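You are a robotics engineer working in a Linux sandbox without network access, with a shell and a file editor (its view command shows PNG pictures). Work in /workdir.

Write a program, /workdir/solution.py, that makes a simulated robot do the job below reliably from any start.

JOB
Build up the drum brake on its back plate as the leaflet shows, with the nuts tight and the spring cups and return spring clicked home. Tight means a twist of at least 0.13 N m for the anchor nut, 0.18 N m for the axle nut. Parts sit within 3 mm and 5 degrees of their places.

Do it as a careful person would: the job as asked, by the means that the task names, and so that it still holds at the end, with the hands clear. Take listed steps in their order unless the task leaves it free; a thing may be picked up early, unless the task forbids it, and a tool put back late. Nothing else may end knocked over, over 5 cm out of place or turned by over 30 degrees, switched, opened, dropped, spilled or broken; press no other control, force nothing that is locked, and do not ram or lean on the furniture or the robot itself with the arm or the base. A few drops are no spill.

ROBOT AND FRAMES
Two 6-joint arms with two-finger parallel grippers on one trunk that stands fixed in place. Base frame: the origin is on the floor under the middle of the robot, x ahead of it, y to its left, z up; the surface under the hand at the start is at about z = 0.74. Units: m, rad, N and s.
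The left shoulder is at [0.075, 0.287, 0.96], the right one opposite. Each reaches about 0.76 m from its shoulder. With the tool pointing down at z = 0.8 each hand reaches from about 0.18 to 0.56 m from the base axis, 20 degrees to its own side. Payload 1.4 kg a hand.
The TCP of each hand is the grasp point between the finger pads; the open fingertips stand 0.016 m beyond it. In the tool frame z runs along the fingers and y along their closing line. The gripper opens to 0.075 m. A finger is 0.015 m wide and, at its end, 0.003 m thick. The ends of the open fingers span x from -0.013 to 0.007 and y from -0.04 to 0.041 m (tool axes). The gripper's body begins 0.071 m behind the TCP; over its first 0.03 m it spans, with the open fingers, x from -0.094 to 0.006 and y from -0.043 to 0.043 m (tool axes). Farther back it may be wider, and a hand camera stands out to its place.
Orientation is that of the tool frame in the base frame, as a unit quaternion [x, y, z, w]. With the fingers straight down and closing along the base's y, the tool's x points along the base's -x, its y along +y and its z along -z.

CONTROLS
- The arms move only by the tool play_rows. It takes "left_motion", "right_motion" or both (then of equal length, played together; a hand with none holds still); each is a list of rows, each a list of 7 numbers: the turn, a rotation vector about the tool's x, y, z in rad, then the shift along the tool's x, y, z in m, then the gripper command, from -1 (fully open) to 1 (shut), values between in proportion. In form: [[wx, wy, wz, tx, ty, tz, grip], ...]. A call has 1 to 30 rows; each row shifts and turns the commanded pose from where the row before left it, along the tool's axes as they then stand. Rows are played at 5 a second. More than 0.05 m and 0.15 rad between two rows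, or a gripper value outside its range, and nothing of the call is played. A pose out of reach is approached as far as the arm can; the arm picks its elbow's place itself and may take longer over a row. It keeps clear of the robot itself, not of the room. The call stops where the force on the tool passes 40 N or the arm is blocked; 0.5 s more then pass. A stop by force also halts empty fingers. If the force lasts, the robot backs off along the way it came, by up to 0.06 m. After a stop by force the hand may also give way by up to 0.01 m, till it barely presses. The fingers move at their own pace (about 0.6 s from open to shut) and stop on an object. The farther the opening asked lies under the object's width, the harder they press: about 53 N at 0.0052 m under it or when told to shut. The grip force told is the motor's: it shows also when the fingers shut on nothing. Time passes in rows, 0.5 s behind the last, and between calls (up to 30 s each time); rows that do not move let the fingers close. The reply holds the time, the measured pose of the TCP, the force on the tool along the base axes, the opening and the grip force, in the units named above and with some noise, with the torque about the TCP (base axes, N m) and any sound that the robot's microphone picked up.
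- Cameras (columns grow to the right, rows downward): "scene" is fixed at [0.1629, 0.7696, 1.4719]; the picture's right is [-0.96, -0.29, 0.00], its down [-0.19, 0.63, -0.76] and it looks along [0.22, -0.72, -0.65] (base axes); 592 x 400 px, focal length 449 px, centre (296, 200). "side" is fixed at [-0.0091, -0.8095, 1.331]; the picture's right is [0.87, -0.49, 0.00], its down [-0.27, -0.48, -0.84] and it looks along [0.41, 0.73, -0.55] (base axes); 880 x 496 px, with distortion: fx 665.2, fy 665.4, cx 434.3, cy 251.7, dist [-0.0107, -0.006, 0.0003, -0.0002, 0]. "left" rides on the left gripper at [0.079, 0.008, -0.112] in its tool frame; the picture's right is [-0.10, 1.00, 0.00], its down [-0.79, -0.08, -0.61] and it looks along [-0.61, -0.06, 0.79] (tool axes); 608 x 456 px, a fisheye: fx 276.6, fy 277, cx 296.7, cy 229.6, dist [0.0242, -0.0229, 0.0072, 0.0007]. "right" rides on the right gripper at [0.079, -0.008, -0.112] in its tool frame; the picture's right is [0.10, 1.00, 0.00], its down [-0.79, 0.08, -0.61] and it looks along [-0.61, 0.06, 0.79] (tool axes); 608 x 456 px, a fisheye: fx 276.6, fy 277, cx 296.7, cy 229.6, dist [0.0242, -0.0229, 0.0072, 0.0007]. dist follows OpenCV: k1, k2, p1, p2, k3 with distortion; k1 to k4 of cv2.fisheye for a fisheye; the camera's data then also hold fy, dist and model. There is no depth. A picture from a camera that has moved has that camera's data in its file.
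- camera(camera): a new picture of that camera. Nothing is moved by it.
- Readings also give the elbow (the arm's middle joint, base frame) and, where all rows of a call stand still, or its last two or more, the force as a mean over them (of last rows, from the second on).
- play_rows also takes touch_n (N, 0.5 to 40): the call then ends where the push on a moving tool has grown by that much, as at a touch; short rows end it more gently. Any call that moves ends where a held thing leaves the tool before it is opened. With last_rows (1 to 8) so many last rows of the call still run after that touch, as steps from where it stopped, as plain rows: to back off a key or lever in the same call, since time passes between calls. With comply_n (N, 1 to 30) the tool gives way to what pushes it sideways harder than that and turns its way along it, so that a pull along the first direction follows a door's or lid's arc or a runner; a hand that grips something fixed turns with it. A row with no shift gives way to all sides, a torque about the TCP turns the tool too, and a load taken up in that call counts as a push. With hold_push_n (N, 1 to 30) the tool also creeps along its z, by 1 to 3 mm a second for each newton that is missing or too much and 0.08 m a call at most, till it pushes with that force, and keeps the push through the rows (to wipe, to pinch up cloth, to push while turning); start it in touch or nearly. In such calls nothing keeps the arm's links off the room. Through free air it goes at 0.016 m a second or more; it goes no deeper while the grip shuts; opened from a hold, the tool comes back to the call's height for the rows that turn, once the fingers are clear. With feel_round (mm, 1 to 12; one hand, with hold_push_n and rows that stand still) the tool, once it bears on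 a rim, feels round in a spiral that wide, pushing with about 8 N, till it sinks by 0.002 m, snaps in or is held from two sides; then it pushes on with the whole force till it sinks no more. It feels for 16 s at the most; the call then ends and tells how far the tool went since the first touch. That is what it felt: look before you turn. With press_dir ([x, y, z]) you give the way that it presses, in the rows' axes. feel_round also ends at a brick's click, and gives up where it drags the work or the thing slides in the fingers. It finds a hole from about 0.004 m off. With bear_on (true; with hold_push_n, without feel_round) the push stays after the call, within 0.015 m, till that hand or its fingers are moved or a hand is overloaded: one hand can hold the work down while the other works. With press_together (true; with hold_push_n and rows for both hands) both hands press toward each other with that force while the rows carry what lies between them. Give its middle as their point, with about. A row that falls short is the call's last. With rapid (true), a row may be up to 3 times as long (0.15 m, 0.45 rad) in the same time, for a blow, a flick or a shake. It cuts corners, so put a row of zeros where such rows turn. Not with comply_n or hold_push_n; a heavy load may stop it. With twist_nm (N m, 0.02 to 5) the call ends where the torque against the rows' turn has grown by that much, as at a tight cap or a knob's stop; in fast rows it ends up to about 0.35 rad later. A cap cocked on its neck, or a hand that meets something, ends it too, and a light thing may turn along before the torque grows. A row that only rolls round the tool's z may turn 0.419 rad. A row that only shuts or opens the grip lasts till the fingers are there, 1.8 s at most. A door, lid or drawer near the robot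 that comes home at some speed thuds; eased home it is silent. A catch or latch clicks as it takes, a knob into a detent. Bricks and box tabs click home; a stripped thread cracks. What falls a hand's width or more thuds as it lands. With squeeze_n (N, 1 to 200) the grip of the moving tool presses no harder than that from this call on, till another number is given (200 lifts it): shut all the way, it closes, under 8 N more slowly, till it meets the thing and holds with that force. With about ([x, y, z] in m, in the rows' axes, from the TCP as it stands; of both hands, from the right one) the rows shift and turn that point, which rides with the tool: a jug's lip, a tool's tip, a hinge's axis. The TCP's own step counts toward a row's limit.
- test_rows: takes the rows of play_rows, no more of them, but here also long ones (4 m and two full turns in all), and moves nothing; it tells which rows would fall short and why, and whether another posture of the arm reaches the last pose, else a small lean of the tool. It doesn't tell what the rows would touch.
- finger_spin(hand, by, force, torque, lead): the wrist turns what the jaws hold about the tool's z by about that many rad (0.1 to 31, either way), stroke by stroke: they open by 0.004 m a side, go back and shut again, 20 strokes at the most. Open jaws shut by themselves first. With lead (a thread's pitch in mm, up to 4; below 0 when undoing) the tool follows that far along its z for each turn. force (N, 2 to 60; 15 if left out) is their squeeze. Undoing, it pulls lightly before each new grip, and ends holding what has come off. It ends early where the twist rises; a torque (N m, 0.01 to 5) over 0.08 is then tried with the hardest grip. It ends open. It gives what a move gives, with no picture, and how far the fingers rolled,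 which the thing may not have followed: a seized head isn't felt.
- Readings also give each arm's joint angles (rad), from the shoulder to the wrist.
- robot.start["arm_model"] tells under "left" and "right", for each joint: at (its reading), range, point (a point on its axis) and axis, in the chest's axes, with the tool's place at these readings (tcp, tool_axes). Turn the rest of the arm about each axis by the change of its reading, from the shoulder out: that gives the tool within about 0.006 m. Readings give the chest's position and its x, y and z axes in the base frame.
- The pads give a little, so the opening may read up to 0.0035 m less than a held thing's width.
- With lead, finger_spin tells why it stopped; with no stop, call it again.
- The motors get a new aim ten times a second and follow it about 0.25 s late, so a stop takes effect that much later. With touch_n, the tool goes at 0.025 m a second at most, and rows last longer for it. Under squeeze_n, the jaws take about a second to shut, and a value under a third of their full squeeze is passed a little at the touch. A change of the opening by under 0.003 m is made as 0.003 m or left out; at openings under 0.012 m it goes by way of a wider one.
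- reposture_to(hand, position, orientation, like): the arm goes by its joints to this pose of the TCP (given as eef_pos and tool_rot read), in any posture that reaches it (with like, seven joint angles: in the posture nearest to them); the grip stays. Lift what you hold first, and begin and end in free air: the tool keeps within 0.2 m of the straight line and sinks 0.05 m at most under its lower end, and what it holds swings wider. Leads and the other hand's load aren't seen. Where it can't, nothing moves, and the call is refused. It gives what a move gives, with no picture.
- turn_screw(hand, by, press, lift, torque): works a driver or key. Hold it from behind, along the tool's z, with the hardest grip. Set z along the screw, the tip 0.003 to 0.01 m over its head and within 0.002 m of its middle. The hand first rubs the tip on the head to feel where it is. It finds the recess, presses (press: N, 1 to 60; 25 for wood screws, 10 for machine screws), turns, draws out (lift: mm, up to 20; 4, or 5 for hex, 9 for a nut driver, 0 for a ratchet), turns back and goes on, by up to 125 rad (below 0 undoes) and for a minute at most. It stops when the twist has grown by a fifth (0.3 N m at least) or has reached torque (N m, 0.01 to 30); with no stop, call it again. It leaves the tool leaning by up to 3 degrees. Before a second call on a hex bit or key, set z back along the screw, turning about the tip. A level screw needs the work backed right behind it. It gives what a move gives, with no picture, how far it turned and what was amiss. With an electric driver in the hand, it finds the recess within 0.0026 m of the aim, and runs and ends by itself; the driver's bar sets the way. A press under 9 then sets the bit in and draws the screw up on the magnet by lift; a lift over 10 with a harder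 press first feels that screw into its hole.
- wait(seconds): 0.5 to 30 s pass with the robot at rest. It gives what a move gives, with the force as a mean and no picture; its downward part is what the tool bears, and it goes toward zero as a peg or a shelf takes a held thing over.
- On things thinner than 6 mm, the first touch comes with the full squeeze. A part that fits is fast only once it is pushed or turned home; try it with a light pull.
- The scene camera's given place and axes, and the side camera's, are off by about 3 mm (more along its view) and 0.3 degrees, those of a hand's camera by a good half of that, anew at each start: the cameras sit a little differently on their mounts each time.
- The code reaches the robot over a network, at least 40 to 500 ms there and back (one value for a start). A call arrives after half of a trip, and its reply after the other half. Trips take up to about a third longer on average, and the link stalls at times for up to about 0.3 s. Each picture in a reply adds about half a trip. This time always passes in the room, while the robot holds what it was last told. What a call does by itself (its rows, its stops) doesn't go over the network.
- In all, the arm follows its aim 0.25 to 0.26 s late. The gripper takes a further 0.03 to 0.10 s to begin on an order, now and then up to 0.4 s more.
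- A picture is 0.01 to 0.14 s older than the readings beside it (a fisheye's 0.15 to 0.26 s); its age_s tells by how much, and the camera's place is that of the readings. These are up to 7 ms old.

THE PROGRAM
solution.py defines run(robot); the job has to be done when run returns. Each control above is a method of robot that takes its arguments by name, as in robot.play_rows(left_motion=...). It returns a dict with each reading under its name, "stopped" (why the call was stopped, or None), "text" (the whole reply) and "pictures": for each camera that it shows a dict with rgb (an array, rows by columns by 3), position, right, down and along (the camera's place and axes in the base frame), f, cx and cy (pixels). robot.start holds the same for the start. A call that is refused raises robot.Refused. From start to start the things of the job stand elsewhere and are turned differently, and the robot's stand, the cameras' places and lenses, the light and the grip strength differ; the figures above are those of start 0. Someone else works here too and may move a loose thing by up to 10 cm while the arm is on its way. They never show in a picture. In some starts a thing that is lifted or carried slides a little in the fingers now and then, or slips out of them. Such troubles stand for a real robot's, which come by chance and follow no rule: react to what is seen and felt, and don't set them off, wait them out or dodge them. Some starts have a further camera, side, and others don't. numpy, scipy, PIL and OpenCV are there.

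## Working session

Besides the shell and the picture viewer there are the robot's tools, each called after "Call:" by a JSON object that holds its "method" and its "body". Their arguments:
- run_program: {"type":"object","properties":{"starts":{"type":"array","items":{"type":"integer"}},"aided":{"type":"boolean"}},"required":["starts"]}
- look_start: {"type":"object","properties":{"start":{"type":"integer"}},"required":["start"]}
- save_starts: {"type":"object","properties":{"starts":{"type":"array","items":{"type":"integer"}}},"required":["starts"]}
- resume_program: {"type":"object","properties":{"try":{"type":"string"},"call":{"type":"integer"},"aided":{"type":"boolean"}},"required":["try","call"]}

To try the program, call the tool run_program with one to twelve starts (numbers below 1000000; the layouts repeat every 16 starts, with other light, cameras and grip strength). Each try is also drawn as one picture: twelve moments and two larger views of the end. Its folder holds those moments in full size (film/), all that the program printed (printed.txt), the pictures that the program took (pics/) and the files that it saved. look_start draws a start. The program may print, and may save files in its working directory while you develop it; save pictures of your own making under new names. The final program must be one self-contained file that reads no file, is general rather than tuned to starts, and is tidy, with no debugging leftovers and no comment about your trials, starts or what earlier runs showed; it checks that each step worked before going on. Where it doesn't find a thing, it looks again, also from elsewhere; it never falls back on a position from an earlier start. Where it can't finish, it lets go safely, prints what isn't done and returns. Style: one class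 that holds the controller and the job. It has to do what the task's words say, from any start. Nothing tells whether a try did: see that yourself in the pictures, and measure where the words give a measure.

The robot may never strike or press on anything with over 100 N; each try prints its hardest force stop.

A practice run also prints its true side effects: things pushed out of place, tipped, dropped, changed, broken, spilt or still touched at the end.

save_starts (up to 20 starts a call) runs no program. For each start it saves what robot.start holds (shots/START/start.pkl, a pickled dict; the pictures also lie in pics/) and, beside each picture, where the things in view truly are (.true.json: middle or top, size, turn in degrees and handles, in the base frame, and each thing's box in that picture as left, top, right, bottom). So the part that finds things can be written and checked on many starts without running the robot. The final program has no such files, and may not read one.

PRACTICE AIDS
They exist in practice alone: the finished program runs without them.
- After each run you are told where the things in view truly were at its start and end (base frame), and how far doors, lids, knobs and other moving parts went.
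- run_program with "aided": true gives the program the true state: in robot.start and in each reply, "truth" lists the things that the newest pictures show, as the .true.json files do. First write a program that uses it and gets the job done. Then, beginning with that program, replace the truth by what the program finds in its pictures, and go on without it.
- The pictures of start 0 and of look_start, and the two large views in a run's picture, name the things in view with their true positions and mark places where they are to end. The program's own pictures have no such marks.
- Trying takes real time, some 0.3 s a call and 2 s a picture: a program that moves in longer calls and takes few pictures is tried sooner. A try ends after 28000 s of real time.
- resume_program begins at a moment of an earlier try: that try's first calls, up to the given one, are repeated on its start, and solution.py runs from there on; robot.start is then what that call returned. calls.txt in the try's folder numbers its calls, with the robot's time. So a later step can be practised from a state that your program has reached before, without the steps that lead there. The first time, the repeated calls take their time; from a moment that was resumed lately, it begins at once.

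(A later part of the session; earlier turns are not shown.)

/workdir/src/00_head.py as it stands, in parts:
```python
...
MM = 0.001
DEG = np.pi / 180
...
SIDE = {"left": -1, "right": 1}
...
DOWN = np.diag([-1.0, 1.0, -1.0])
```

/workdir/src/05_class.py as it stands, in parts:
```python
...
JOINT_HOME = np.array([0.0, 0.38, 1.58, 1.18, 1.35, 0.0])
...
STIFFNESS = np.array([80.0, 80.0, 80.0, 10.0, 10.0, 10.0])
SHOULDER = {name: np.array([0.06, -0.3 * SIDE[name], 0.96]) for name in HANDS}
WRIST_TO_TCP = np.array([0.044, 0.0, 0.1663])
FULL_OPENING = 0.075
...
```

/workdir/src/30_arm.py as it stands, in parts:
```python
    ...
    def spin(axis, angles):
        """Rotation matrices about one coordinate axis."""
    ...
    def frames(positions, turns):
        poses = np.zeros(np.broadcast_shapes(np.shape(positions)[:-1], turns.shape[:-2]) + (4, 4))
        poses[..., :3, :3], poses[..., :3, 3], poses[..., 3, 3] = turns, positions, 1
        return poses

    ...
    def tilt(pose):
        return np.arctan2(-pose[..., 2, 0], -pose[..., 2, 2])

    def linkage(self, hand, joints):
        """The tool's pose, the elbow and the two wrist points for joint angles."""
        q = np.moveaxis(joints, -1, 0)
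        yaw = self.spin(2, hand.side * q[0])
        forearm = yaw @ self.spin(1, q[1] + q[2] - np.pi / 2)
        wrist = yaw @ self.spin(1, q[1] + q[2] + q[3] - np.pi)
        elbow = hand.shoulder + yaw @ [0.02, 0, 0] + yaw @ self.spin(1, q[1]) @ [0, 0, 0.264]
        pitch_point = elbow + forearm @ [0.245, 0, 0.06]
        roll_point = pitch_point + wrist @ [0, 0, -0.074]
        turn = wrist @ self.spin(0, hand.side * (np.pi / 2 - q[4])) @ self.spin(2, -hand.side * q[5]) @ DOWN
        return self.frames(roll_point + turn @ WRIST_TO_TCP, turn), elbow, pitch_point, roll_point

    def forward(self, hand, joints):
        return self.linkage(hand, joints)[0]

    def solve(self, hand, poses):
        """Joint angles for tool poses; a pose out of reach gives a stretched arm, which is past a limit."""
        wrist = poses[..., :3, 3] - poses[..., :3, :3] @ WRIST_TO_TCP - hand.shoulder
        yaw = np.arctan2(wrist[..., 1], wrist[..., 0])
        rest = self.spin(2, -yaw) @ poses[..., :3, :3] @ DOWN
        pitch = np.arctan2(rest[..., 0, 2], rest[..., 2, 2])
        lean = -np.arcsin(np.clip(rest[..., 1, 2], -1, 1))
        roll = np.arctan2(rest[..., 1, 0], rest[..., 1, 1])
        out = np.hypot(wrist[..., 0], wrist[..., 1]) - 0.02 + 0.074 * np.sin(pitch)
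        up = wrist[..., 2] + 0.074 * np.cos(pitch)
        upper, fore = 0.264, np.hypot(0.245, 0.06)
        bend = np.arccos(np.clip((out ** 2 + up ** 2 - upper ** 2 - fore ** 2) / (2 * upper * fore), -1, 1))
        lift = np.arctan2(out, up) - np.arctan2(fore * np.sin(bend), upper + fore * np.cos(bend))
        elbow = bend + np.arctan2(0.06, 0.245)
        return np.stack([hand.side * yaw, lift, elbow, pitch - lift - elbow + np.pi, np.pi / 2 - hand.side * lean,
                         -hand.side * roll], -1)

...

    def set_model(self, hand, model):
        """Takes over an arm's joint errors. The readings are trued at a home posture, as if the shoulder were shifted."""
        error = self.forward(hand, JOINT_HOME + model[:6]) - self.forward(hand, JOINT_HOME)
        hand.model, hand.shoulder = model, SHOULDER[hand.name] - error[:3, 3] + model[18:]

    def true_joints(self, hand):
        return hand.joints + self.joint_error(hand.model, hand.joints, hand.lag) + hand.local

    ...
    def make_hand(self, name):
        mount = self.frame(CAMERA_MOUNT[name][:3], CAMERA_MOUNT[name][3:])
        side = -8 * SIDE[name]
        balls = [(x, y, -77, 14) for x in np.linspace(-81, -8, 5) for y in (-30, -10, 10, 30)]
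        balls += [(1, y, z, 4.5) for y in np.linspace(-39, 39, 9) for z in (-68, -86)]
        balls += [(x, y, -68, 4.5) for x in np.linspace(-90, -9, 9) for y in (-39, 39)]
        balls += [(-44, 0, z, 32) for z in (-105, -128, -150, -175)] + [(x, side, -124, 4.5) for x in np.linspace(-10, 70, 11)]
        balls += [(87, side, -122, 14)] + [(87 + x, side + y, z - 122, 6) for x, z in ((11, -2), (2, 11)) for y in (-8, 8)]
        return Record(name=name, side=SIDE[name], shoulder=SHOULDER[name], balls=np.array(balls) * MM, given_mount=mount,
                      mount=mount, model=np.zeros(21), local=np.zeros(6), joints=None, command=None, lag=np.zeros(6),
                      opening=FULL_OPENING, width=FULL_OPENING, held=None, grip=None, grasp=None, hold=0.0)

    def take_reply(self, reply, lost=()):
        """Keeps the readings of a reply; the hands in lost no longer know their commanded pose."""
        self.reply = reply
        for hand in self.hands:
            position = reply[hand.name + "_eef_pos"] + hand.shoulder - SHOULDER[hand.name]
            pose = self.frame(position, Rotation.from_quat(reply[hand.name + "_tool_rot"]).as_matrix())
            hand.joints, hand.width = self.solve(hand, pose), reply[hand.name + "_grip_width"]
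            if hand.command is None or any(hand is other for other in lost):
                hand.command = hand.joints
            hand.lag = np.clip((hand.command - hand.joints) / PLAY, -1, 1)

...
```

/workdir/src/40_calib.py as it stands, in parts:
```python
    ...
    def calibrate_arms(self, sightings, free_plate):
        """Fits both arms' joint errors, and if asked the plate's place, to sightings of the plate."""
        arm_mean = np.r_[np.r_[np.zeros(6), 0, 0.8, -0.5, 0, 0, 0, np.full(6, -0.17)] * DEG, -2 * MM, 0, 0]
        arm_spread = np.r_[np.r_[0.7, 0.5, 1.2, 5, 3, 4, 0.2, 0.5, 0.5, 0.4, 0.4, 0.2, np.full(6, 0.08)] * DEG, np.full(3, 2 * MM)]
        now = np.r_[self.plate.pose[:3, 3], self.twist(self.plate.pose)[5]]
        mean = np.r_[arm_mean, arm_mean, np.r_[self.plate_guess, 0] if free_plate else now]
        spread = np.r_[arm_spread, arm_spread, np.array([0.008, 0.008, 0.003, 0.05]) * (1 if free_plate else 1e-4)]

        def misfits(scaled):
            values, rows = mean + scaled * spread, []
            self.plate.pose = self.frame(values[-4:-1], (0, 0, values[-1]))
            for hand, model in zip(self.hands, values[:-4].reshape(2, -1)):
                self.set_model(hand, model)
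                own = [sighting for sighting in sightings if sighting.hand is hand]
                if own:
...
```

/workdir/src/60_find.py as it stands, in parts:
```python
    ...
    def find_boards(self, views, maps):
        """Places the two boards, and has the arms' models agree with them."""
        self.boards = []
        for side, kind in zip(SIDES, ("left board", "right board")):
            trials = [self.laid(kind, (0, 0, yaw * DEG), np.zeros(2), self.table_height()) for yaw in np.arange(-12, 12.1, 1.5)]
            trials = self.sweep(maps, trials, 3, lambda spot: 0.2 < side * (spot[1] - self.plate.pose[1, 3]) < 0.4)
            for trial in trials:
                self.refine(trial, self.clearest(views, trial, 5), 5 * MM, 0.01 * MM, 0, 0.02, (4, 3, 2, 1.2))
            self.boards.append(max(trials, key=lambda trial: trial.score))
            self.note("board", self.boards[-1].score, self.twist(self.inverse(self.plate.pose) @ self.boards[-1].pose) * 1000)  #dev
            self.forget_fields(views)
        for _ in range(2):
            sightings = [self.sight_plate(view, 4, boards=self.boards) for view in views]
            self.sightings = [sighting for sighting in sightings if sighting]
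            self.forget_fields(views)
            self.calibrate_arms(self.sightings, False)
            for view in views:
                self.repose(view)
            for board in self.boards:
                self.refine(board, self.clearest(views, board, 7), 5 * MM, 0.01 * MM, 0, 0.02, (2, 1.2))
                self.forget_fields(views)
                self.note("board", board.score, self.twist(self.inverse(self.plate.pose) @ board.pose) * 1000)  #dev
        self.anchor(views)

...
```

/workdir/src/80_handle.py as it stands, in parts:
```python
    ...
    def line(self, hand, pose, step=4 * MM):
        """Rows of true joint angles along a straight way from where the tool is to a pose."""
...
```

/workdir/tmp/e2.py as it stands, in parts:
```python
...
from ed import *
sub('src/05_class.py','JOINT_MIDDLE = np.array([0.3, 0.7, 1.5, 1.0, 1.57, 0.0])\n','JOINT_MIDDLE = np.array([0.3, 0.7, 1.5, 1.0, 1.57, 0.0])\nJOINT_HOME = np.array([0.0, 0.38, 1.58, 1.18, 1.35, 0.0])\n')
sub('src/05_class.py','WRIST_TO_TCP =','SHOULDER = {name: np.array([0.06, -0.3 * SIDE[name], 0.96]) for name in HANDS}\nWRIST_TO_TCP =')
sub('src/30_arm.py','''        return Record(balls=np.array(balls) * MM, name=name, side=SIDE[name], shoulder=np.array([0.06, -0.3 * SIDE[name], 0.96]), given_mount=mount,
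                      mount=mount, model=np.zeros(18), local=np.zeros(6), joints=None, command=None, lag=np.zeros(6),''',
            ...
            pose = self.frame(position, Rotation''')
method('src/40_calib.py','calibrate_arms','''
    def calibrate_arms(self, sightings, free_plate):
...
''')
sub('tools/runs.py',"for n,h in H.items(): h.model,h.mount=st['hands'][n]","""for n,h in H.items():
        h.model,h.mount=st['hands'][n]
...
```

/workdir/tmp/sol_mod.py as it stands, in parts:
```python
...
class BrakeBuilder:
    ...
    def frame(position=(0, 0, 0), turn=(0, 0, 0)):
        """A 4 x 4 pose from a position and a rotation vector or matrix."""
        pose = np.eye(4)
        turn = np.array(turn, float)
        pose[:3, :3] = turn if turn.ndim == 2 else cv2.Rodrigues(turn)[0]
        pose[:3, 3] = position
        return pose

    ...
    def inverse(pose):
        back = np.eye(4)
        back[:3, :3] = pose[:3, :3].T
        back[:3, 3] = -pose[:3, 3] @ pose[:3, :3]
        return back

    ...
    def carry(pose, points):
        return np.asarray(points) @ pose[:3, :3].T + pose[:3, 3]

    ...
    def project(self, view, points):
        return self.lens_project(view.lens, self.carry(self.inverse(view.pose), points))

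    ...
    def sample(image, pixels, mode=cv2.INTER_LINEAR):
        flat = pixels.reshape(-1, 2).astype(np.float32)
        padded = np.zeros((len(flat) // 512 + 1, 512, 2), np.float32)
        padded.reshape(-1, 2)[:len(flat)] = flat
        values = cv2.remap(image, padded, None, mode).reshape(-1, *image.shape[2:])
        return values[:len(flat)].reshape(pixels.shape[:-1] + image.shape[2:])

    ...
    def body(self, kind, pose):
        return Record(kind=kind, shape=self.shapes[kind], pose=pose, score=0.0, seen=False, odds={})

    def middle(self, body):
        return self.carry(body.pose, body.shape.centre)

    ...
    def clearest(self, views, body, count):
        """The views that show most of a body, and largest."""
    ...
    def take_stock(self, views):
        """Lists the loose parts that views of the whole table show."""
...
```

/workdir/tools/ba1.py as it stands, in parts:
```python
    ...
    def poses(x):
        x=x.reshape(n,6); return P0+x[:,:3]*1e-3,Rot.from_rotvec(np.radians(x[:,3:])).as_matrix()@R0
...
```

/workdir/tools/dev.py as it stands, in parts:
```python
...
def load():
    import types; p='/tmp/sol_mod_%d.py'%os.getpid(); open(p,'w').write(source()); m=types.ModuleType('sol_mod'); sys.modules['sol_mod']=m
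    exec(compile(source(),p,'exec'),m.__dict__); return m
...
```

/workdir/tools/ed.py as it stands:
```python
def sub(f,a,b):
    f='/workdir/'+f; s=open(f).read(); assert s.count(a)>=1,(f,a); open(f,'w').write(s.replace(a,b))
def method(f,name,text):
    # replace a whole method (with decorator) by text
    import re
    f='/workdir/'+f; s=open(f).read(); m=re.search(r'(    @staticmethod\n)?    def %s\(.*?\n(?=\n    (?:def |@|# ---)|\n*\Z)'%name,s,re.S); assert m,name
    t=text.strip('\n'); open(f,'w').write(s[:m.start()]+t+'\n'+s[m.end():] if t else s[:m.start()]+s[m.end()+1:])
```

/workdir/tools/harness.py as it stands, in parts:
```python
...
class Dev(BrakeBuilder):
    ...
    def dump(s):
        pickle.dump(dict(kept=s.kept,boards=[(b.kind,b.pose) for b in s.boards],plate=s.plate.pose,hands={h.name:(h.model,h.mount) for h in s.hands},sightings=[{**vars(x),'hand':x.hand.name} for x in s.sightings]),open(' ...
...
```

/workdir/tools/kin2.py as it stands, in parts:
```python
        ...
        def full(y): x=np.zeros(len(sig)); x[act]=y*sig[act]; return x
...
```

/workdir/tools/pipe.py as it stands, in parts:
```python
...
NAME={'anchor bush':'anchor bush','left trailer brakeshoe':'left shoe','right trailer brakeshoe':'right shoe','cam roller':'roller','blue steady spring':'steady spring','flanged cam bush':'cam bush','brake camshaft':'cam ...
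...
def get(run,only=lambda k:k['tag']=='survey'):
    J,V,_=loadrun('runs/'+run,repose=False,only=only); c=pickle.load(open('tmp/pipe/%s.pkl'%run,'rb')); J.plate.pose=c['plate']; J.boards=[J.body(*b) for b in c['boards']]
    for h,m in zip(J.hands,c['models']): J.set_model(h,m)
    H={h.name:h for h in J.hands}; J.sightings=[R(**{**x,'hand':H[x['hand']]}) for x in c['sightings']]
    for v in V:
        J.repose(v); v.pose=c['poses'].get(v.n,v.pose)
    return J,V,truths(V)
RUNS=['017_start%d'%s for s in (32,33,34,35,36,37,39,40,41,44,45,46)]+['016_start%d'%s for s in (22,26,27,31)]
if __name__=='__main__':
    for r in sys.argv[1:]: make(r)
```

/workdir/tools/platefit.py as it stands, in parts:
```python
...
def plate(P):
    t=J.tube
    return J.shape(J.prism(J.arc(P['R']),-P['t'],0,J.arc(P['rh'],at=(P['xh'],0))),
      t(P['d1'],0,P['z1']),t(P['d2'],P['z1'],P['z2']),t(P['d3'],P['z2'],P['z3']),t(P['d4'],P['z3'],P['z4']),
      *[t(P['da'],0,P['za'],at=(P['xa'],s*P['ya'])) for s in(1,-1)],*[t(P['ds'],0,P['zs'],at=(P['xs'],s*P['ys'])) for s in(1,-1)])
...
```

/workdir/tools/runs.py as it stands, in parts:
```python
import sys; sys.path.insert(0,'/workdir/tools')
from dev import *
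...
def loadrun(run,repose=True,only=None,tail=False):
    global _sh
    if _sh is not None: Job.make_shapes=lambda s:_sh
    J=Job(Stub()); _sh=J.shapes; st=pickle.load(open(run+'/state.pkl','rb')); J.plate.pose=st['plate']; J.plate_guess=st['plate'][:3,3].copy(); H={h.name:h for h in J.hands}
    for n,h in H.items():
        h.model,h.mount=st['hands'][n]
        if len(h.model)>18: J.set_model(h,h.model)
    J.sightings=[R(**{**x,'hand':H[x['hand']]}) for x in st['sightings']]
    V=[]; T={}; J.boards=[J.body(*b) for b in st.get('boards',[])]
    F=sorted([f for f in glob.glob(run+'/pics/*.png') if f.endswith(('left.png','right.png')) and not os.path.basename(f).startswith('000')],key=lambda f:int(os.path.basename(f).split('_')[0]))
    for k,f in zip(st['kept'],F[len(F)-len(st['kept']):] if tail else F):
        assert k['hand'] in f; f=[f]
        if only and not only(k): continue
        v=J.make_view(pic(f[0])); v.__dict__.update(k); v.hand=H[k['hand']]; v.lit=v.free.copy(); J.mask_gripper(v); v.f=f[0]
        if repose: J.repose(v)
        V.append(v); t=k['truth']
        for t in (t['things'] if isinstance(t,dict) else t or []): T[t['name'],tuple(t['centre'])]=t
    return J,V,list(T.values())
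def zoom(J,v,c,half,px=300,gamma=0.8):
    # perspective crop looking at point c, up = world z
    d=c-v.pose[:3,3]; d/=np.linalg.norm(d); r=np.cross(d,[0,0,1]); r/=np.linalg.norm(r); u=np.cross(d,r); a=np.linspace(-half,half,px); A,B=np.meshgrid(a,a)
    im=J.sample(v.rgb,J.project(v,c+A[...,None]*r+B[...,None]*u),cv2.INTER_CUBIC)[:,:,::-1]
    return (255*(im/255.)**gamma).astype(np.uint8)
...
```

```bash
cd /workdir; export OMP_NUM_THREADS=1 OPENBLAS_NUM_THREADS=1; cp -r src tmp/src_bak1; cat > tmp/e1.py <<'EOF'
import sys; sys.path.insert(0,'/workdir/tools')
from ed import *
method('src/30_arm.py','linkage','''
    def linkage(self, hand, joints):
        """The tool's pose, the elbow and the two wrist points for joint angles."""
        q = np.moveaxis(joints, -1, 0)
        yaw = hand.base[:3, :3] @ self.spin(2, hand.side * q[0])
        forearm = yaw @ self.spin(1, q[1] + q[2] - np.pi / 2)
        wrist = yaw @ self.spin(1, q[1] + q[2] + q[3] - np.pi)
        elbow = hand.base[:3, 3] + yaw @ [0.02, 0, 0] + yaw @ self.spin(1, q[1]) @ [0, 0, 0.264]
        pitch_point = elbow + forearm @ [0.245, 0, 0.06]
        roll_point = pitch_point + wrist @ [0, 0, -0.074]
        turn = wrist @ self.spin(0, hand.side * (np.pi / 2 - q[4])) @ self.spin(2, -hand.side * q[5]) @ DOWN
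        return self.frames(roll_point + turn @ WRIST_TO_TCP, turn), elbow, pitch_point, roll_point
''')
sub('src/30_arm.py','''        wrist = poses[..., :3, 3] - poses[..., :3, :3] @ WRIST_TO_TCP - hand.shoulder
''','''        poses = self.inverse(hand.base) @ poses
        wrist = poses[..., :3, 3] - poses[..., :3, :3] @ WRIST_TO_TCP
''')
method('src/30_arm.py','set_model','''
    def set_model(self, hand, model):
        """Takes over an arm's errors: those of its joints, and a shift and tilt about the posture where it was trued."""
        hand.model, hand.base = model, self.frame(hand.shoulder)
        home, bent = self.forward(hand, JOINT_HOME + [np.zeros(6), model[:6]])[:, :3, 3]
        hand.base = self.frame(home + model[18:21], (*model[21:], 0)) @ self.frame(hand.shoulder - bent)
''')
sub('src/30_arm.py','''        return Record(name=name, side=SIDE[name], shoulder=SHOULDER[name], balls=np.array(balls) * MM, given_mount=mount,
                      mount=mount, model=np.zeros(21), local=np.zeros(6), joints=None, command=None, lag=np.zeros(6),
''','''        return Record(name=name, side=SIDE[name], shoulder=SHOULDER[name], base=self.frame(SHOULDER[name]),
                      balls=np.array(balls) * MM, given_mount=mount, mount=mount, model=np.zeros(len(ARM_MEAN)),
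                      local=np.zeros(6), joints=None, command=None, lag=np.zeros(6),
''')
sub('src/30_arm.py','''            position = reply[hand.name + "_eef_pos"] + hand.shoulder - SHOULDER[hand.name]
            pose = self.frame(position, Rotation.from_quat(reply[hand.name + "_tool_rot"]).as_matrix())
            hand.joints, hand.width = self.solve(hand, pose), reply[hand.name + "_grip_width"]
''','''            position, turn = reply[hand.name + "_eef_pos"], Rotation.from_quat(reply[hand.name + "_tool_rot"]).as_matrix()
            hand.joints = self.solve(hand, hand.base @ self.frame(position - hand.shoulder, turn))
            hand.width = reply[hand.name + "_grip_width"]
''')
sub('src/40_calib.py','''        arm_mean = np.r_[np.r_[np.zeros(6), 0, 0.8, -0.5, 0, 0, 0, np.full(6, -0.17)] * DEG, -2 * MM, 0, 0]
        arm_spread = np.r_[np.r_[0.7, 0.5, 1.2, 5, 3, 4, 0.2, 0.5, 0.5, 0.4, 0.4, 0.2, np.full(6, 0.08)] * DEG, np.full(3, 2 * MM)]
''','')
sub('src/40_calib.py','arm_mean, arm_mean','ARM_MEAN, ARM_MEAN'); sub('src/40_calib.py','arm_spread, arm_spread','ARM_SPREAD, ARM_SPREAD')
sub('src/00_head.py' if 'SHOULDER =' in open('/workdir/src/00_head.py').read() else 'src/05_class.py','''WRIST_TO_TCP =''','''# An arm's errors, their usual values and spreads: joint offsets, sag per rad and backlash; the arm's shift and tilt.
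ERROR_UNITS = np.r_[np.full(18, DEG), MM, MM, MM, DEG, DEG]
ARM_MEAN = ERROR_UNITS * np.r_[np.zeros(6), 0, 0.3, -0.15, -0.4, -0.35, 0, -0.19, -0.11, -0.04, -0.06, -0.14, -0.11, -1, 0, 2, 0, -1]
ARM_SPREAD = ERROR_UNITS * np.r_[0.7, 0.8, 0.9, 5, 2.5, 4, 0.2, 0.5, 0.5, 0.4, 0.4, 0.2, np.full(6, 0.08), 2, 2, 2, 0.3, 0.6]
WRIST_TO_TCP =''')
sub('src/60_find.py','''self.boards.append(max(trials, key=lambda trial: trial.score))''','''self.boards.append(max(trials, key=lambda trial: trial.score - 3 * abs((trial.pose - self.plate.pose)[0, 3])))''')
sub('tools/runs.py','''        h.model,h.mount=st['hands'][n]
        if len(h.model)>18: J.set_model(h,h.model)''','''        h.model,h.mount=st['hands'][n]
        if len(h.model)>18: J.set_model(h,np.r_[h.model,np.zeros(23-len(h.model))])''')
sub('tools/pipe.py','np.zeros(21)','np.zeros(23)')
EOF
python tmp/e1.py; cat tools/dev.py; grep -n "hand.shoulder" src/*.py | wc -l
R="017_start32 017_start33 017_start34 017_start35 017_start36 017_start37 017_start39 017_start40"; R2="017_start41 017_start44 017_start45 017_start46 016_start22 016_start26 016_start27 016_start31"
(python tools/pipe.py $R > tmp/o1.txt 2>&1 &  python tools/pipe.py $R2 > tmp/o2.txt 2>&1; wait); cat tmp/o1.txt tmp/o2.txt
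```

```text
import sys,glob,os,pickle,json
sys.path.insert(0,'/workdir/tools')
import numpy as np, cv2
from montage import montage
np.set_printoptions(precision=3,suppress=True,linewidth=200)
def source():
    fs=sorted(glob.glob('/workdir/src/[0-9]*.py')); return ''.join(open(f).read() for f in fs)
def load():
    import types; p='/tmp/sol_mod_%d.py'%os.getpid(); open(p,'w').write(source()); m=types.ModuleType('sol_mod'); sys.modules['sol_mod']=m
    exec(compile(source(),p,'exec'),m.__dict__); return m
def pic(path):
    c=json.load(open(path.replace('.png','.json'))); c['rgb']=cv2.imread(path)[:,:,::-1].copy(); return c
def overlay(J,view,bodies,others=(),s=3,crop=None,gamma=0.8,size=None):
    e=J.visible_edges(view,bodies,others)
    if crop is None:
        if len(e.pixels)==0: crop=(0,0,608,300)
        elif size: c=((e.pixels.min(0)+e.pixels.max(0))/2).astype(int); crop=(max(0,c[0]-size//2),max(0,c[1]-size//2),max(0,c[0]-size//2)+size,max(0,c[1]-size//2)+size)
        else: a=np.maximum(e.pixels.min(0)-10,0).astype(int); b=(e.pixels.max(0)+10).astype(int); crop=(*a,*b)
    im=view.rgb[crop[1]:crop[3],crop[0]:crop[2],::-1]; im=(255*(im/255.)**gamma).astype(np.uint8)
    im=cv2.resize(im,None,fx=s,fy=s,interpolation=cv2.INTER_CUBIC)
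    if len(e.pixels):
        sup=J.edge_support(view,e)[0]
        for p,k in zip(e.pixels,sup):
            q=((p-crop[:2]+0.5)*s-0.5); cv2.circle(im,tuple(np.round(q*16).astype(int)),12,(0,255,0) if k>0.4 else (0,0,255),-1,cv2.LINE_AA,4)
    return im
11
017_start32 chi 0.8 2.7 4.0 n 21 plate err [ 0.4 -0.   0.6] yaw -0.12 [np.float64(0.31), np.float64(0.29)] [ -1.5 279.9   2.1]
017_start33 chi 0.8 2.4 5.4 n 23 plate err [ 0.3 -1.   0.1] yaw -0.14 [np.float64(0.33), np.float64(0.28)] [ -1.3 280.   -0.2]
017_start34 chi 1.2 2.3 3.7 n 22 plate err [ 0.7 -0.4  2. ] yaw -0.06 [np.float64(0.33), np.float64(0.33)] [ -0.7 280.3   0. ]
017_start35 chi 1.4 1.9 4.3 n 24 plate err [ 0.2 -0.4  0.7] yaw -0.05 [np.float64(0.32), np.float64(0.32)] [ -0.9 279.7  -2.3]
017_start36 chi 1.0 2.7 3.5 n 25 plate err [ 0.6 -0.3  0.7] yaw -0.16 [np.float64(0.34), np.float64(0.33)] [ -0.8 280.8   0.6]
017_start37 chi 1.4 2.5 3.7 n 25 plate err [0.7 0.3 0.6] yaw -0.08 [np.float64(0.33), np.float64(0.32)] [ -0.9 280.   -0.7]
017_start39 chi 1.5 2.1 3.0 n 25 plate err [ 1.3 -0.1  1.3] yaw -0.03 [np.float64(0.24), np.float64(0.28)] [ -1.3 279.2   0.2]
017_start40 chi 1.8 3.6 6.5 n 25 plate err [ 0.8 -0.5  0.7] yaw -0.06 [np.float64(0.26), np.float64(0.28)] [ -0.5 279.7  -1.5]
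017_start41 chi 0.9 2.8 4.8 n 25 plate err [0.4 0.1 0.6] yaw -0.10 [np.float64(0.29), np.float64(0.36)] [ -0.7 279.2  -2.4]
017_start44 chi 1.3 2.3 4.3 n 24 plate err [ 0.9 -1.   1.6] yaw 0.02 [np.float64(0.32), np.float64(0.32)] [ -0.9 279.6  -0.1]
017_start45 chi 1.4 2.4 5.1 n 25 plate err [ 0.3 -0.8  1.4] yaw -0.18 [np.float64(0.32), np.float64(0.3)] [ -0.9 279.6  -0.2]
017_start46 chi 1.1 2.5 3.4 n 26 plate err [1.1 0.3 2.3] yaw 0.01 [np.float64(0.34), np.float64(0.29)] [ -0.4 279.4  -0.9]
016_start22 chi 1.3 3.0 4.6 n 24 plate err [0.1 0.2 0.8] yaw 0.03 [np.float64(0.34), np.float64(0.31)] [ -0.8 279.9  -1.2]
016_start26 chi 0.8 1.9 2.7 n 26 plate err [15.4  2.3  0.8] yaw -0.05 [np.float64(0.31), np.float64(0.3)] [-14.4 278.4  -8. ]
016_start27 chi 1.4 2.6 4.3 n 24 plate err [  4.5 -19.5   1. ] yaw -0.05 [np.float64(0.3), np.float64(0.29)] [ -7.4 297.3  34.2]
016_start31 chi 1.1 5.3 6.1 n 22 plate err [ 0.6 -0.5  1.3] yaw -0.06 [np.float64(0.29), np.float64(0.29)] [ -1.2 279.9  -1. ]
```

```bash
cd /workdir; export OMP_NUM_THREADS=1 OPENBLAS_NUM_THREADS=1; (python tmp/t55.py 017_start32 017_start33 017_start34 017_start35 017_start36 017_start37 > tmp/o1.txt 2>&1 &  python tmp/t55.py 017_start39 017_start40 017_start41 017_start44 017_start45 017_start46 > tmp/o2.txt 2>&1; wait); cat tmp/o1.txt tmp/o2.txt; python - <<'EOF'
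import pickle,glob,numpy as np,sys
sys.path.insert(0,'tools'); from dev import *
M=load()
A=np.array([m for f in glob.glob('tmp/pipe/*.pkl') for m in pickle.load(open(f,'rb'))['models']])/M.ERROR_UNITS
print(A.mean(0).round(2)); print(A.std(0).round(2))
EOF
```

```text
017_start32 plate n28 mean [0.3 0.1] rms 0.92 max 2.0 boards n28 mean [ 0.3 -0.7] rms 1.49 max 2.8
017_start33 plate n44 mean [ 0.1 -1.3] rms 1.67 max 3.2 boards n44 mean [-0.3 -1.7] rms 2.04 max 3.8
017_start34 plate n29 mean [ 1.7 -0.7] rms 3.00 max 6.8 boards n28 mean [ 1.  -0.8] rms 2.54 max 5.4
017_start35 plate n39 mean [ 0.8 -1.3] rms 2.12 max 4.2 boards n39 mean [ 0.  -1.8] rms 2.27 max 4.9
017_start36 plate n49 mean [ 0.5 -1.2] rms 1.68 max 2.8 boards n49 mean [ 0.5 -0.8] rms 1.45 max 2.3
017_start37 plate n33 mean [ 0.2 -0.4] rms 1.28 max 3.4 boards n33 mean [-0.7 -0.6] rms 1.80 max 3.8
017_start39 plate n30 mean [ 1.2 -0.5] rms 1.89 max 3.6 boards n30 mean [ 1.4 -0.7] rms 2.04 max 3.4
017_start40 plate n41 mean [3.3 0.7] rms 4.04 max 6.8 boards n39 mean [2.5 0.1] rms 3.29 max 5.5
017_start41 plate n22 mean [ 0.9 -0.8] rms 1.81 max 3.5 boards n23 mean [ 0.1 -1. ] rms 1.84 max 3.7
017_start44 plate n28 mean [ 1.7 -1. ] rms 2.48 max 4.0 boards n28 mean [ 1.1 -1.1] rms 2.21 max 3.9
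017_start45 plate n28 mean [ 1.9 -0.3] rms 2.72 max 4.4 boards n28 mean [ 0.8 -0.8] rms 2.37 max 5.5
017_start46 plate n37 mean [ 2.9 -1.2] rms 3.91 max 8.6 boards n37 mean [ 1.8 -1. ] rms 3.08 max 6.2
[-0.15  0.52  0.04  1.07 -0.35 -0.26  0.04  0.39 -0.09 -0.44 -0.49  0.02 -0.16 -0.1  -0.03 -0.04 -0.15 -0.09 -1.28 -0.07  1.89 -0.05 -0.92]
[0.37 0.44 0.51 2.88 1.34 2.49 0.08 0.1  0.09 0.07 0.2  0.1  0.05 0.03 0.02 0.02 0.03 0.03 0.3  0.64 0.8  0.15 0.42]
```

```bash
cd /workdir; export OMP_NUM_THREADS=1 OPENBLAS_NUM_THREADS=1; cat > tools/stock.py <<'EOF'
# offline stock on cached pipe; caches loose list in tmp/pipe/RUN.loose
import sys; sys.path.insert(0,'/workdir/tools')
from pipe import *
def tilt(p): return np.arccos(np.clip(p.pose[2,2],-1,1))/DEG
def report(J,T,run):
    out=[]; used=set()
    for t in T:
        k=NAME[t['name']]; d=lambda p:np.linalg.norm((J.middle(p)-t['centre'])[:2]); p=min(J.loose,key=d)
        if d(p)>(.03 if 'shoe' in k else .014): out.append('MISS %s t%s %s'%(k,t.get('tilt'),np.round(t['centre'],3))); continue
        used.add(id(p))
        if p.kind!=k: out.append('%s t%s as %s %.2f/%.2f'%(k,t.get('tilt'),p.kind,p.odds.get(k,0),p.odds[p.kind]))
    rest=['%s %.2f (%.2f %.2f)'%(p.kind,p.odds[p.kind],*(J.middle(p)-J.plate.pose[:3,3])[:2]) for p in J.loose if id(p) not in used]
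    print(run[4:],'L%d'%(int(run.split('start')[1])%16),'; '.join(out),'|| extra:','; '.join(rest),flush=True)
def withstock(run,**k):
    J,V,T=get(run,**k); J.loose=[]
    for kind,pose,odds in pickle.load(open('tmp/pipe/%s.loose'%run,'rb')): b=J.body(kind,pose); b.odds=odds; J.loose.append(b)
    return J,V,T
if __name__=='__main__':
    for run in sys.argv[1:]:
        run=[r for r in RUNS if r.endswith('start'+run)][0]; J,V,T=get(run); J.take_stock(V); report(J,T,run)
        pickle.dump([(b.kind,b.pose,b.odds) for b in J.loose],open('tmp/pipe/%s.loose'%run,'wb'))
EOF
cat > tools/both.sh <<'EOF'
#!/bin/bash
export OMP_NUM_THREADS=1 OPENBLAS_NUM_THREADS=1; cd /workdir
python $1 32 33 34 35 36 37 22 39 > tmp/o1.txt 2>&1 &
python $1 40 41 26 27 44 45 46 31 > tmp/o2.txt 2>&1; wait; cat tmp/o1.txt tmp/o2.txt
EOF
chmod +x tools/both.sh; time tools/both.sh tools/stock.py
```

```text
start32 L0  || extra: return spring 0.27 (-0.17 0.13); roller 0.20 (0.20 0.42); anchor nut 0.55 (0.03 -0.30); axle nut 0.53 (-0.06 -0.21); roller 0.17 (-0.19 -0.41); washer 0.16 (0.24 0.23); camshaft 0.18 (0.22 -0.15); anchor nut 0.15 (-0.11 -0.41); cup 0.16 (0.08 -0.41); roller 0.10 (0.29 0.23)
start33 L1  || extra: return spring 0.24 (-0.12 0.32); anchor nut 0.57 (0.03 -0.30); axle nut 0.47 (0.12 -0.25); anchor nut 0.28 (-0.20 -0.41); camshaft 0.08 (0.20 0.19); cup 0.15 (0.09 -0.41); cup 0.20 (-0.20 -0.29); cup 0.15 (0.18 -0.20); cup 0.10 (0.18 0.55); anchor nut 0.21 (0.16 -0.40); anchor nut 0.13 (-0.13 -0.41); camshaft 0.12 (0.20 -0.18)
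start34 L2 cup t0 as anchor nut 0.27/0.29 || extra: anchor nut 0.46 (0.02 -0.30); roller 0.11 (0.21 0.43); axle nut 0.47 (0.12 -0.20); camshaft 0.13 (0.20 -0.21); anchor nut 0.23 (-0.20 -0.41); camshaft 0.16 (0.22 -0.19)
start35 L3  || extra: return spring 0.21 (-0.17 0.42); anchor nut 0.55 (0.02 -0.30); roller 0.21 (0.20 0.42); axle nut 0.63 (0.05 -0.25); washer 0.15 (0.20 0.17); roller 0.14 (0.22 -0.23); anchor nut 0.25 (-0.20 -0.41); anchor nut 0.18 (-0.16 0.39); washer 0.12 (0.18 -0.40)
start36 L4  || extra: return spring 0.27 (-0.14 0.28); anchor nut 0.45 (0.03 -0.30); axle nut 0.55 (-0.10 -0.26); anchor nut 0.12 (-0.20 -0.40); roller 0.15 (0.15 -0.40); cup 0.13 (-0.42 0.44); camshaft 0.09 (0.02 -0.41)
start37 L5 anchor bush t90 as axle nut 0.15/0.15; MISS camshaft t0 [0.496 0.069 0.765] || extra: return spring 0.23 (-0.14 0.40); anchor nut 0.49 (0.02 -0.30); cup 0.11 (0.19 0.20); washer 0.13 (0.21 0.43); axle nut 0.51 (0.07 -0.18)
start22 L6 MISS camshaft t0 [ 0.302 -0.001  0.765] || extra: anchor nut 0.56 (0.02 -0.31); cup 0.15 (0.20 0.42); anchor nut 0.27 (-0.20 -0.41); anchor nut 0.09 (0.18 0.17); cup 0.20 (0.26 -0.24); axle nut 0.49 (-0.17 -0.21); camshaft 0.09 (0.27 -0.23)
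start39 L7 roller t43 as cup 0.14/0.14; MISS camshaft t0 [ 0.343 -0.045  0.765] || extra: return spring 0.21 (-0.14 0.27); anchor nut 0.41 (0.03 -0.29); anchor nut 0.14 (-0.20 -0.41); axle nut 0.27 (0.19 -0.36); cup 0.11 (0.19 0.21); cup 0.08 (-0.33 -0.24)
start40 L8 anchor bush t90 as axle nut 0.00/0.14; roller t90 as cup 0.00/0.16 || extra: return spring 0.26 (-0.13 0.28); cup 0.09 (0.21 0.42); anchor nut 0.16 (-0.20 -0.41); axle nut 0.51 (-0.06 -0.17); roller 0.22 (0.21 -0.21); cup 0.17 (0.13 -0.40); anchor nut 0.11 (0.26 -0.21)
start41 L9 MISS anchor bush t90 [ 0.518 -0.11   0.749] || extra: return spring 0.28 (-0.10 0.44); anchor nut 0.50 (0.03 -0.30); axle nut 0.50 (0.13 -0.24); roller 0.22 (0.20 0.42); cup 0.21 (-0.20 -0.41); anchor nut 0.18 (0.20 0.24); washer 0.17 (0.22 -0.16); cup 0.11 (0.23 0.24); roller 0.15 (0.16 -0.39)
start26 L10 MISS camshaft t0 [0.674 0.116 0.777] || extra: return spring 0.26 (-0.19 0.18); anchor nut 0.59 (0.03 -0.29); axle nut 0.50 (0.09 -0.24); roller 0.16 (0.20 0.42)
start27 L11  || extra: anchor nut 0.48 (0.02 -0.29); cup 0.13 (-0.20 -0.41); axle nut 0.52 (0.15 -0.25); roller 0.13 (0.19 0.42); anchor nut 0.13 (0.16 -0.24); cup 0.32 (0.21 0.19)
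start44 L12 roller t90 as anchor nut -0.06/0.15; cam bush t147 as anchor bush -0.05/0.20 || extra: return spring 0.23 (-0.11 0.46); anchor nut 0.50 (0.02 -0.30); cup 0.10 (0.20 0.42); anchor nut 0.17 (-0.20 -0.41); axle nut 0.52 (-0.10 -0.17); cup 0.25 (0.20 0.20); anchor nut 0.25 (0.22 -0.21)
start45 L13  || extra: return spring 0.26 (-0.14 0.28); roller 0.40 (0.03 -0.30); axle nut 0.24 (0.09 -0.15); anchor nut 0.09 (-0.15 -0.41); anchor nut 0.10 (-0.09 -0.41); camshaft 0.12 (0.20 0.44); camshaft 0.11 (-0.20 -0.41); camshaft 0.17 (0.21 -0.04)
start46 L14 anchor nut t0 as cup 0.21/0.27 || extra: return spring 0.28 (-0.19 0.43); anchor bush 0.16 (0.07 -0.16); cup 0.10 (0.21 0.42); cup 0.13 (0.14 -0.42); anchor nut 0.10 (0.20 0.45); cup 0.15 (-0.16 0.34)
start31 L15  || extra: camshaft 0.24 (-0.26 -0.38); anchor nut 0.50 (0.03 -0.30); roller 0.23 (0.20 0.42); camshaft 0.12 (-0.22 -0.39); axle nut 0.50 (0.11 -0.16); camshaft 0.19 (0.22 0.18); roller 0.12 (0.20 -0.24)
real	6m30.813s
user	12m52.064s
sys	0m1.605s
```

```bash
cd /workdir; export OMP_NUM_THREADS=1 OPENBLAS_NUM_THREADS=1; cat > tmp/t60.py <<'EOF'
import sys; sys.path.insert(0,'/workdir/tools')
from stock import *
ims=[]
for s,name in (('37','camshaft'),('22','camshaft'),('39','camshaft'),('26','camshaft'),('41','anchor bush')):
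    run=[r for r in RUNS if r.endswith('start'+s)][0]; J,V,T=withstock(run)
    for t in T:
        if NAME[t['name']]==name and min(np.linalg.norm((J.middle(p)-t['centre'])[:2]) for p in J.loose)>.014:
            c=np.array(t['centre']); print(s,t,J.plate.pose[:3,3],c-J.plate.pose[:3,3]); b=J.body(name,J.frame(c-J.shapes[name].centre))
            vs=J.clearest(V,b,6); row=[zoom(J,v,c,.06,190) for v in vs]; row+=[row[0]*0]*(6-len(row)); ims.append(np.hstack(row))
cv2.imwrite('tmp/m.png',np.vstack(ims))
EOF
python tmp/t60.py
```

```text
37 {'name': 'brake camshaft', 'centre': [0.496, 0.069, 0.765], 'size': [0.019, 0.042, 0.05], 'yaw': 53.0, 'tilt': 0, 'foot_top_z': [0.74, 0.79]} [ 0.506 -0.075  0.791] [-0.01   0.144 -0.026]
22 {'name': 'brake camshaft', 'centre': [0.302, -0.001, 0.765], 'size': [0.019, 0.042, 0.05], 'yaw': 174.0, 'tilt': 0, 'foot_top_z': [0.74, 0.79]} [ 0.455 -0.075  0.791] [-0.153  0.074 -0.026]
39 {'name': 'brake camshaft', 'centre': [0.343, -0.045, 0.765], 'size': [0.019, 0.042, 0.05], 'yaw': -75.0, 'tilt': 0, 'foot_top_z': [0.74, 0.79]} [ 0.506 -0.075  0.791] [-0.163  0.03  -0.026]
26 {'name': 'brake camshaft', 'centre': [0.674, 0.116, 0.777], 'size': [0.019, 0.042, 0.05], 'yaw': -167.0, 'tilt': 0, 'foot_top_z': [0.752, 0.802]} [ 0.555 -0.075  0.791] [ 0.119  0.191 -0.014]
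41 {'name': 'anchor bush', 'centre': [0.518, -0.11, 0.749], 'size': [0.017, 0.017, 0.019], 'yaw': 0.0, 'tilt': 90, 'foot_top_z': [0.736, 0.761]} [0.505 0.025 0.791] [ 0.013 -0.135 -0.042]
```

View /workdir/tmp/m.png

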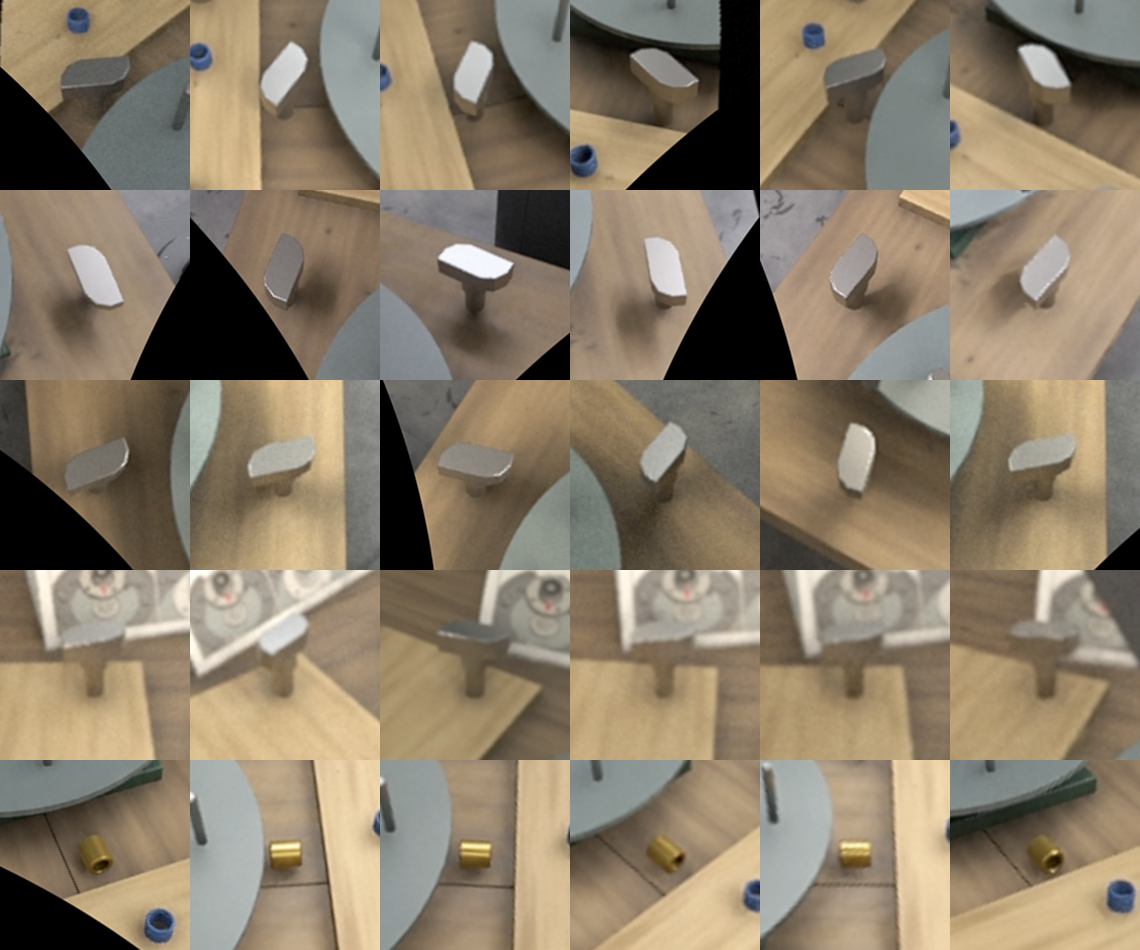

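```bash
cd /workdir; export OMP_NUM_THREADS=1 OPENBLAS_NUM_THREADS=1; cat > tmp/t61.py <<'EOF'
import sys; sys.path.insert(0,'/workdir/tools')
from stock import *
ims=[]
for s in ('33','36'):
    run=[r for r in RUNS if r.endswith('start'+s)][0]; J,V,T=withstock(run)
    P=J.plate.pose; print(P[:3,3])
    row=[]
    for tgt in ((.22,.2,-.03),(.22,-.2,-.03)):
        c=J.carry(P,np.array(tgt)); vs=[v for v in V if J.sample(v.free,J.project(v,c[None]),cv2.INTER_NEAREST)[0]>0]; v=min(vs,key=lambda v:np.linalg.norm(v.pose[:3,3]-c))
        im=(255*(v.rgb[:,:,::-1]/255.)**.8).astype(np.uint8).copy()
        for z in (-50,):
            for x in range(160,401,20):
                for y in range(-300,301,20):
                    p=J.project(v,J.carry(P,np.array([x,y,z])*MM)); cv2.circle(im,tuple(p.round().astype(int)),2 if x%100==0 and y%100==0 else 1,(0,0,255) if x%100==0 or y%100==0 else (0,255,255),-1)
        row.append(im[:330])
    ims.append(np.hstack(row))
cv2.imwrite('tmp/m.png',np.vstack(ims))
EOF
python tmp/t61.py; ls runs/017_start33/; ls runs/017_start33/film | head -20
```

```text
[ 0.455 -0.026  0.79 ]
[ 0.606 -0.075  0.791]
calls.txt
ck59.pkl
film
film.png
log.txt
pics
printed.txt
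replies.txt
solution.py
state.pkl
00_0s.png
01_15s.png
02_41s.png
03_60s.png
04_85s.png
05_117s.png
06_138s.png
07_212s.png
08_253s.png
09_302s.png
10_379s.png
11_429s.png
```

View /workdir/tmp/m.png

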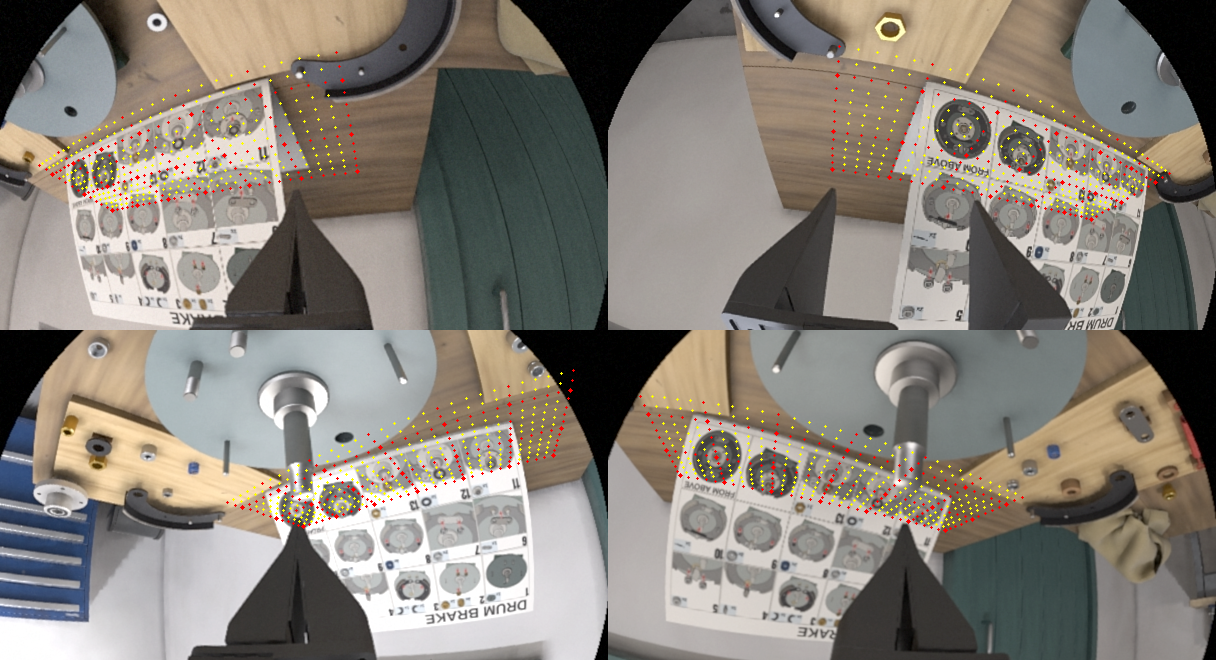

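```bash
cd /workdir; export OMP_NUM_THREADS=1 OPENBLAS_NUM_THREADS=1; cat > tmp/t62.py <<'EOF'
import sys; sys.path.insert(0,'/workdir/tools')
from stock import *
ims=[]
for s in ('33','36','26','27','39','45'):
    run=[r for r in RUNS if r.endswith('start'+s)][0]; J,V,T=withstock(run); P=J.plate.pose
    def rect(v,x0,sl,yaw,ys,zs):
        Y,Z=np.meshgrid(ys,zs); p=J.project(v,J.carry(P,np.stack([x0+sl*Z+yaw*Y,Y,Z-50],-1)*MM)); return J.sample(v.rgb,p).astype(np.float32),J.sample(v.free,p,cv2.INTER_NEAREST)>0
    ys,zs=np.arange(150,-150,-3.),np.arange(120,10,-3.)
    vs=sorted(V,key=lambda v:-rect(v,200,.5,0,ys,zs)[1].mean())[:8]
    def cost(a):
        R_=[rect(v,*a,ys,zs) for v in vs]; G=np.array([r[0][...,1]-cv2.GaussianBlur(r[0][...,1],(0,0),6) for r in R_]); W=np.array([r[1] for r in R_]); m=(G*W).sum(0)/(W.sum(0)+1e-3); return -(m**2*W.sum(0)).sum()/((G**2*W).sum()+1)
    best=min(((x,sl,0) for x in range(170,240,6) for sl in np.arange(.1,.8,.06)),key=cost)
    from scipy.optimize import minimize
    r=minimize(lambda u:cost(np.array(best)+u*[5,.05,.02]),np.zeros(3),method='Nelder-Mead',options=dict(initial_simplex=np.r_[np.zeros((1,3)),np.eye(3)],maxfev=80)); a=np.array(best)+r.x*[5,.05,.02]; print(s,a,r.fun)
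    ys,zs=np.arange(260,-260,-1.5),np.arange(330,-20,-1.5); R_=[rect(v,*a,ys,zs) for v in V]; W=np.array([r[1] for r in R_])[...,None]; im=((np.array([r[0] for r in R_])*W).sum(0)/(W.sum(0)+1e-3)).astype(np.uint8)[:,:,::-1].copy()
    for y in (-200,0,200): cv2.line(im,(int((260-y)/1.5),0),(int((260-y)/1.5),999),(0,0,255),1)
    for z in (0,100,200,300): cv2.line(im,(0,int((330-z)/1.5)),(999,int((330-z)/1.5)),(0,0,255),1)
    ims.append(im)
cv2.imwrite('tmp/m.png',np.vstack([np.hstack(ims[:3]),np.hstack(ims[3:])]))
EOF
python tmp/t62.py; grep -n -B3 -A3 "stopped" runs/017_start33/log.txt | cut -c1-200; grep -n -B3 -A3 "stopped" runs/017_start36/log.txt | cut -c1-200
```

```text
33 [174.721   0.576  -0.015] -0.9414587114541793
36 [208.089   0.576   0.129] -0.944454317204551
26 [216.439   0.586  -0.197] -0.9613625790418919
27 [213.503   0.577  -0.096] -0.9417727057615835
39 [200.789   0.578  -0.07 ] -0.9366475305873728
45 [190.675   0.576   0.095] -0.9374639390816762
244-93 250 621 route right 5 0
245-95 255 626 route right 5 0
246-96 258 629 route left 5 0
247:97 261 631 stopped stopped in row 8 (left hand): the arm was blocked (arm near the robot's body); the commanded pose is now the measured one
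248-98 261 633 route left 5 0
249-100 263 636 route left 3 0.84
250-102 265 639 route left 3 0.84
```

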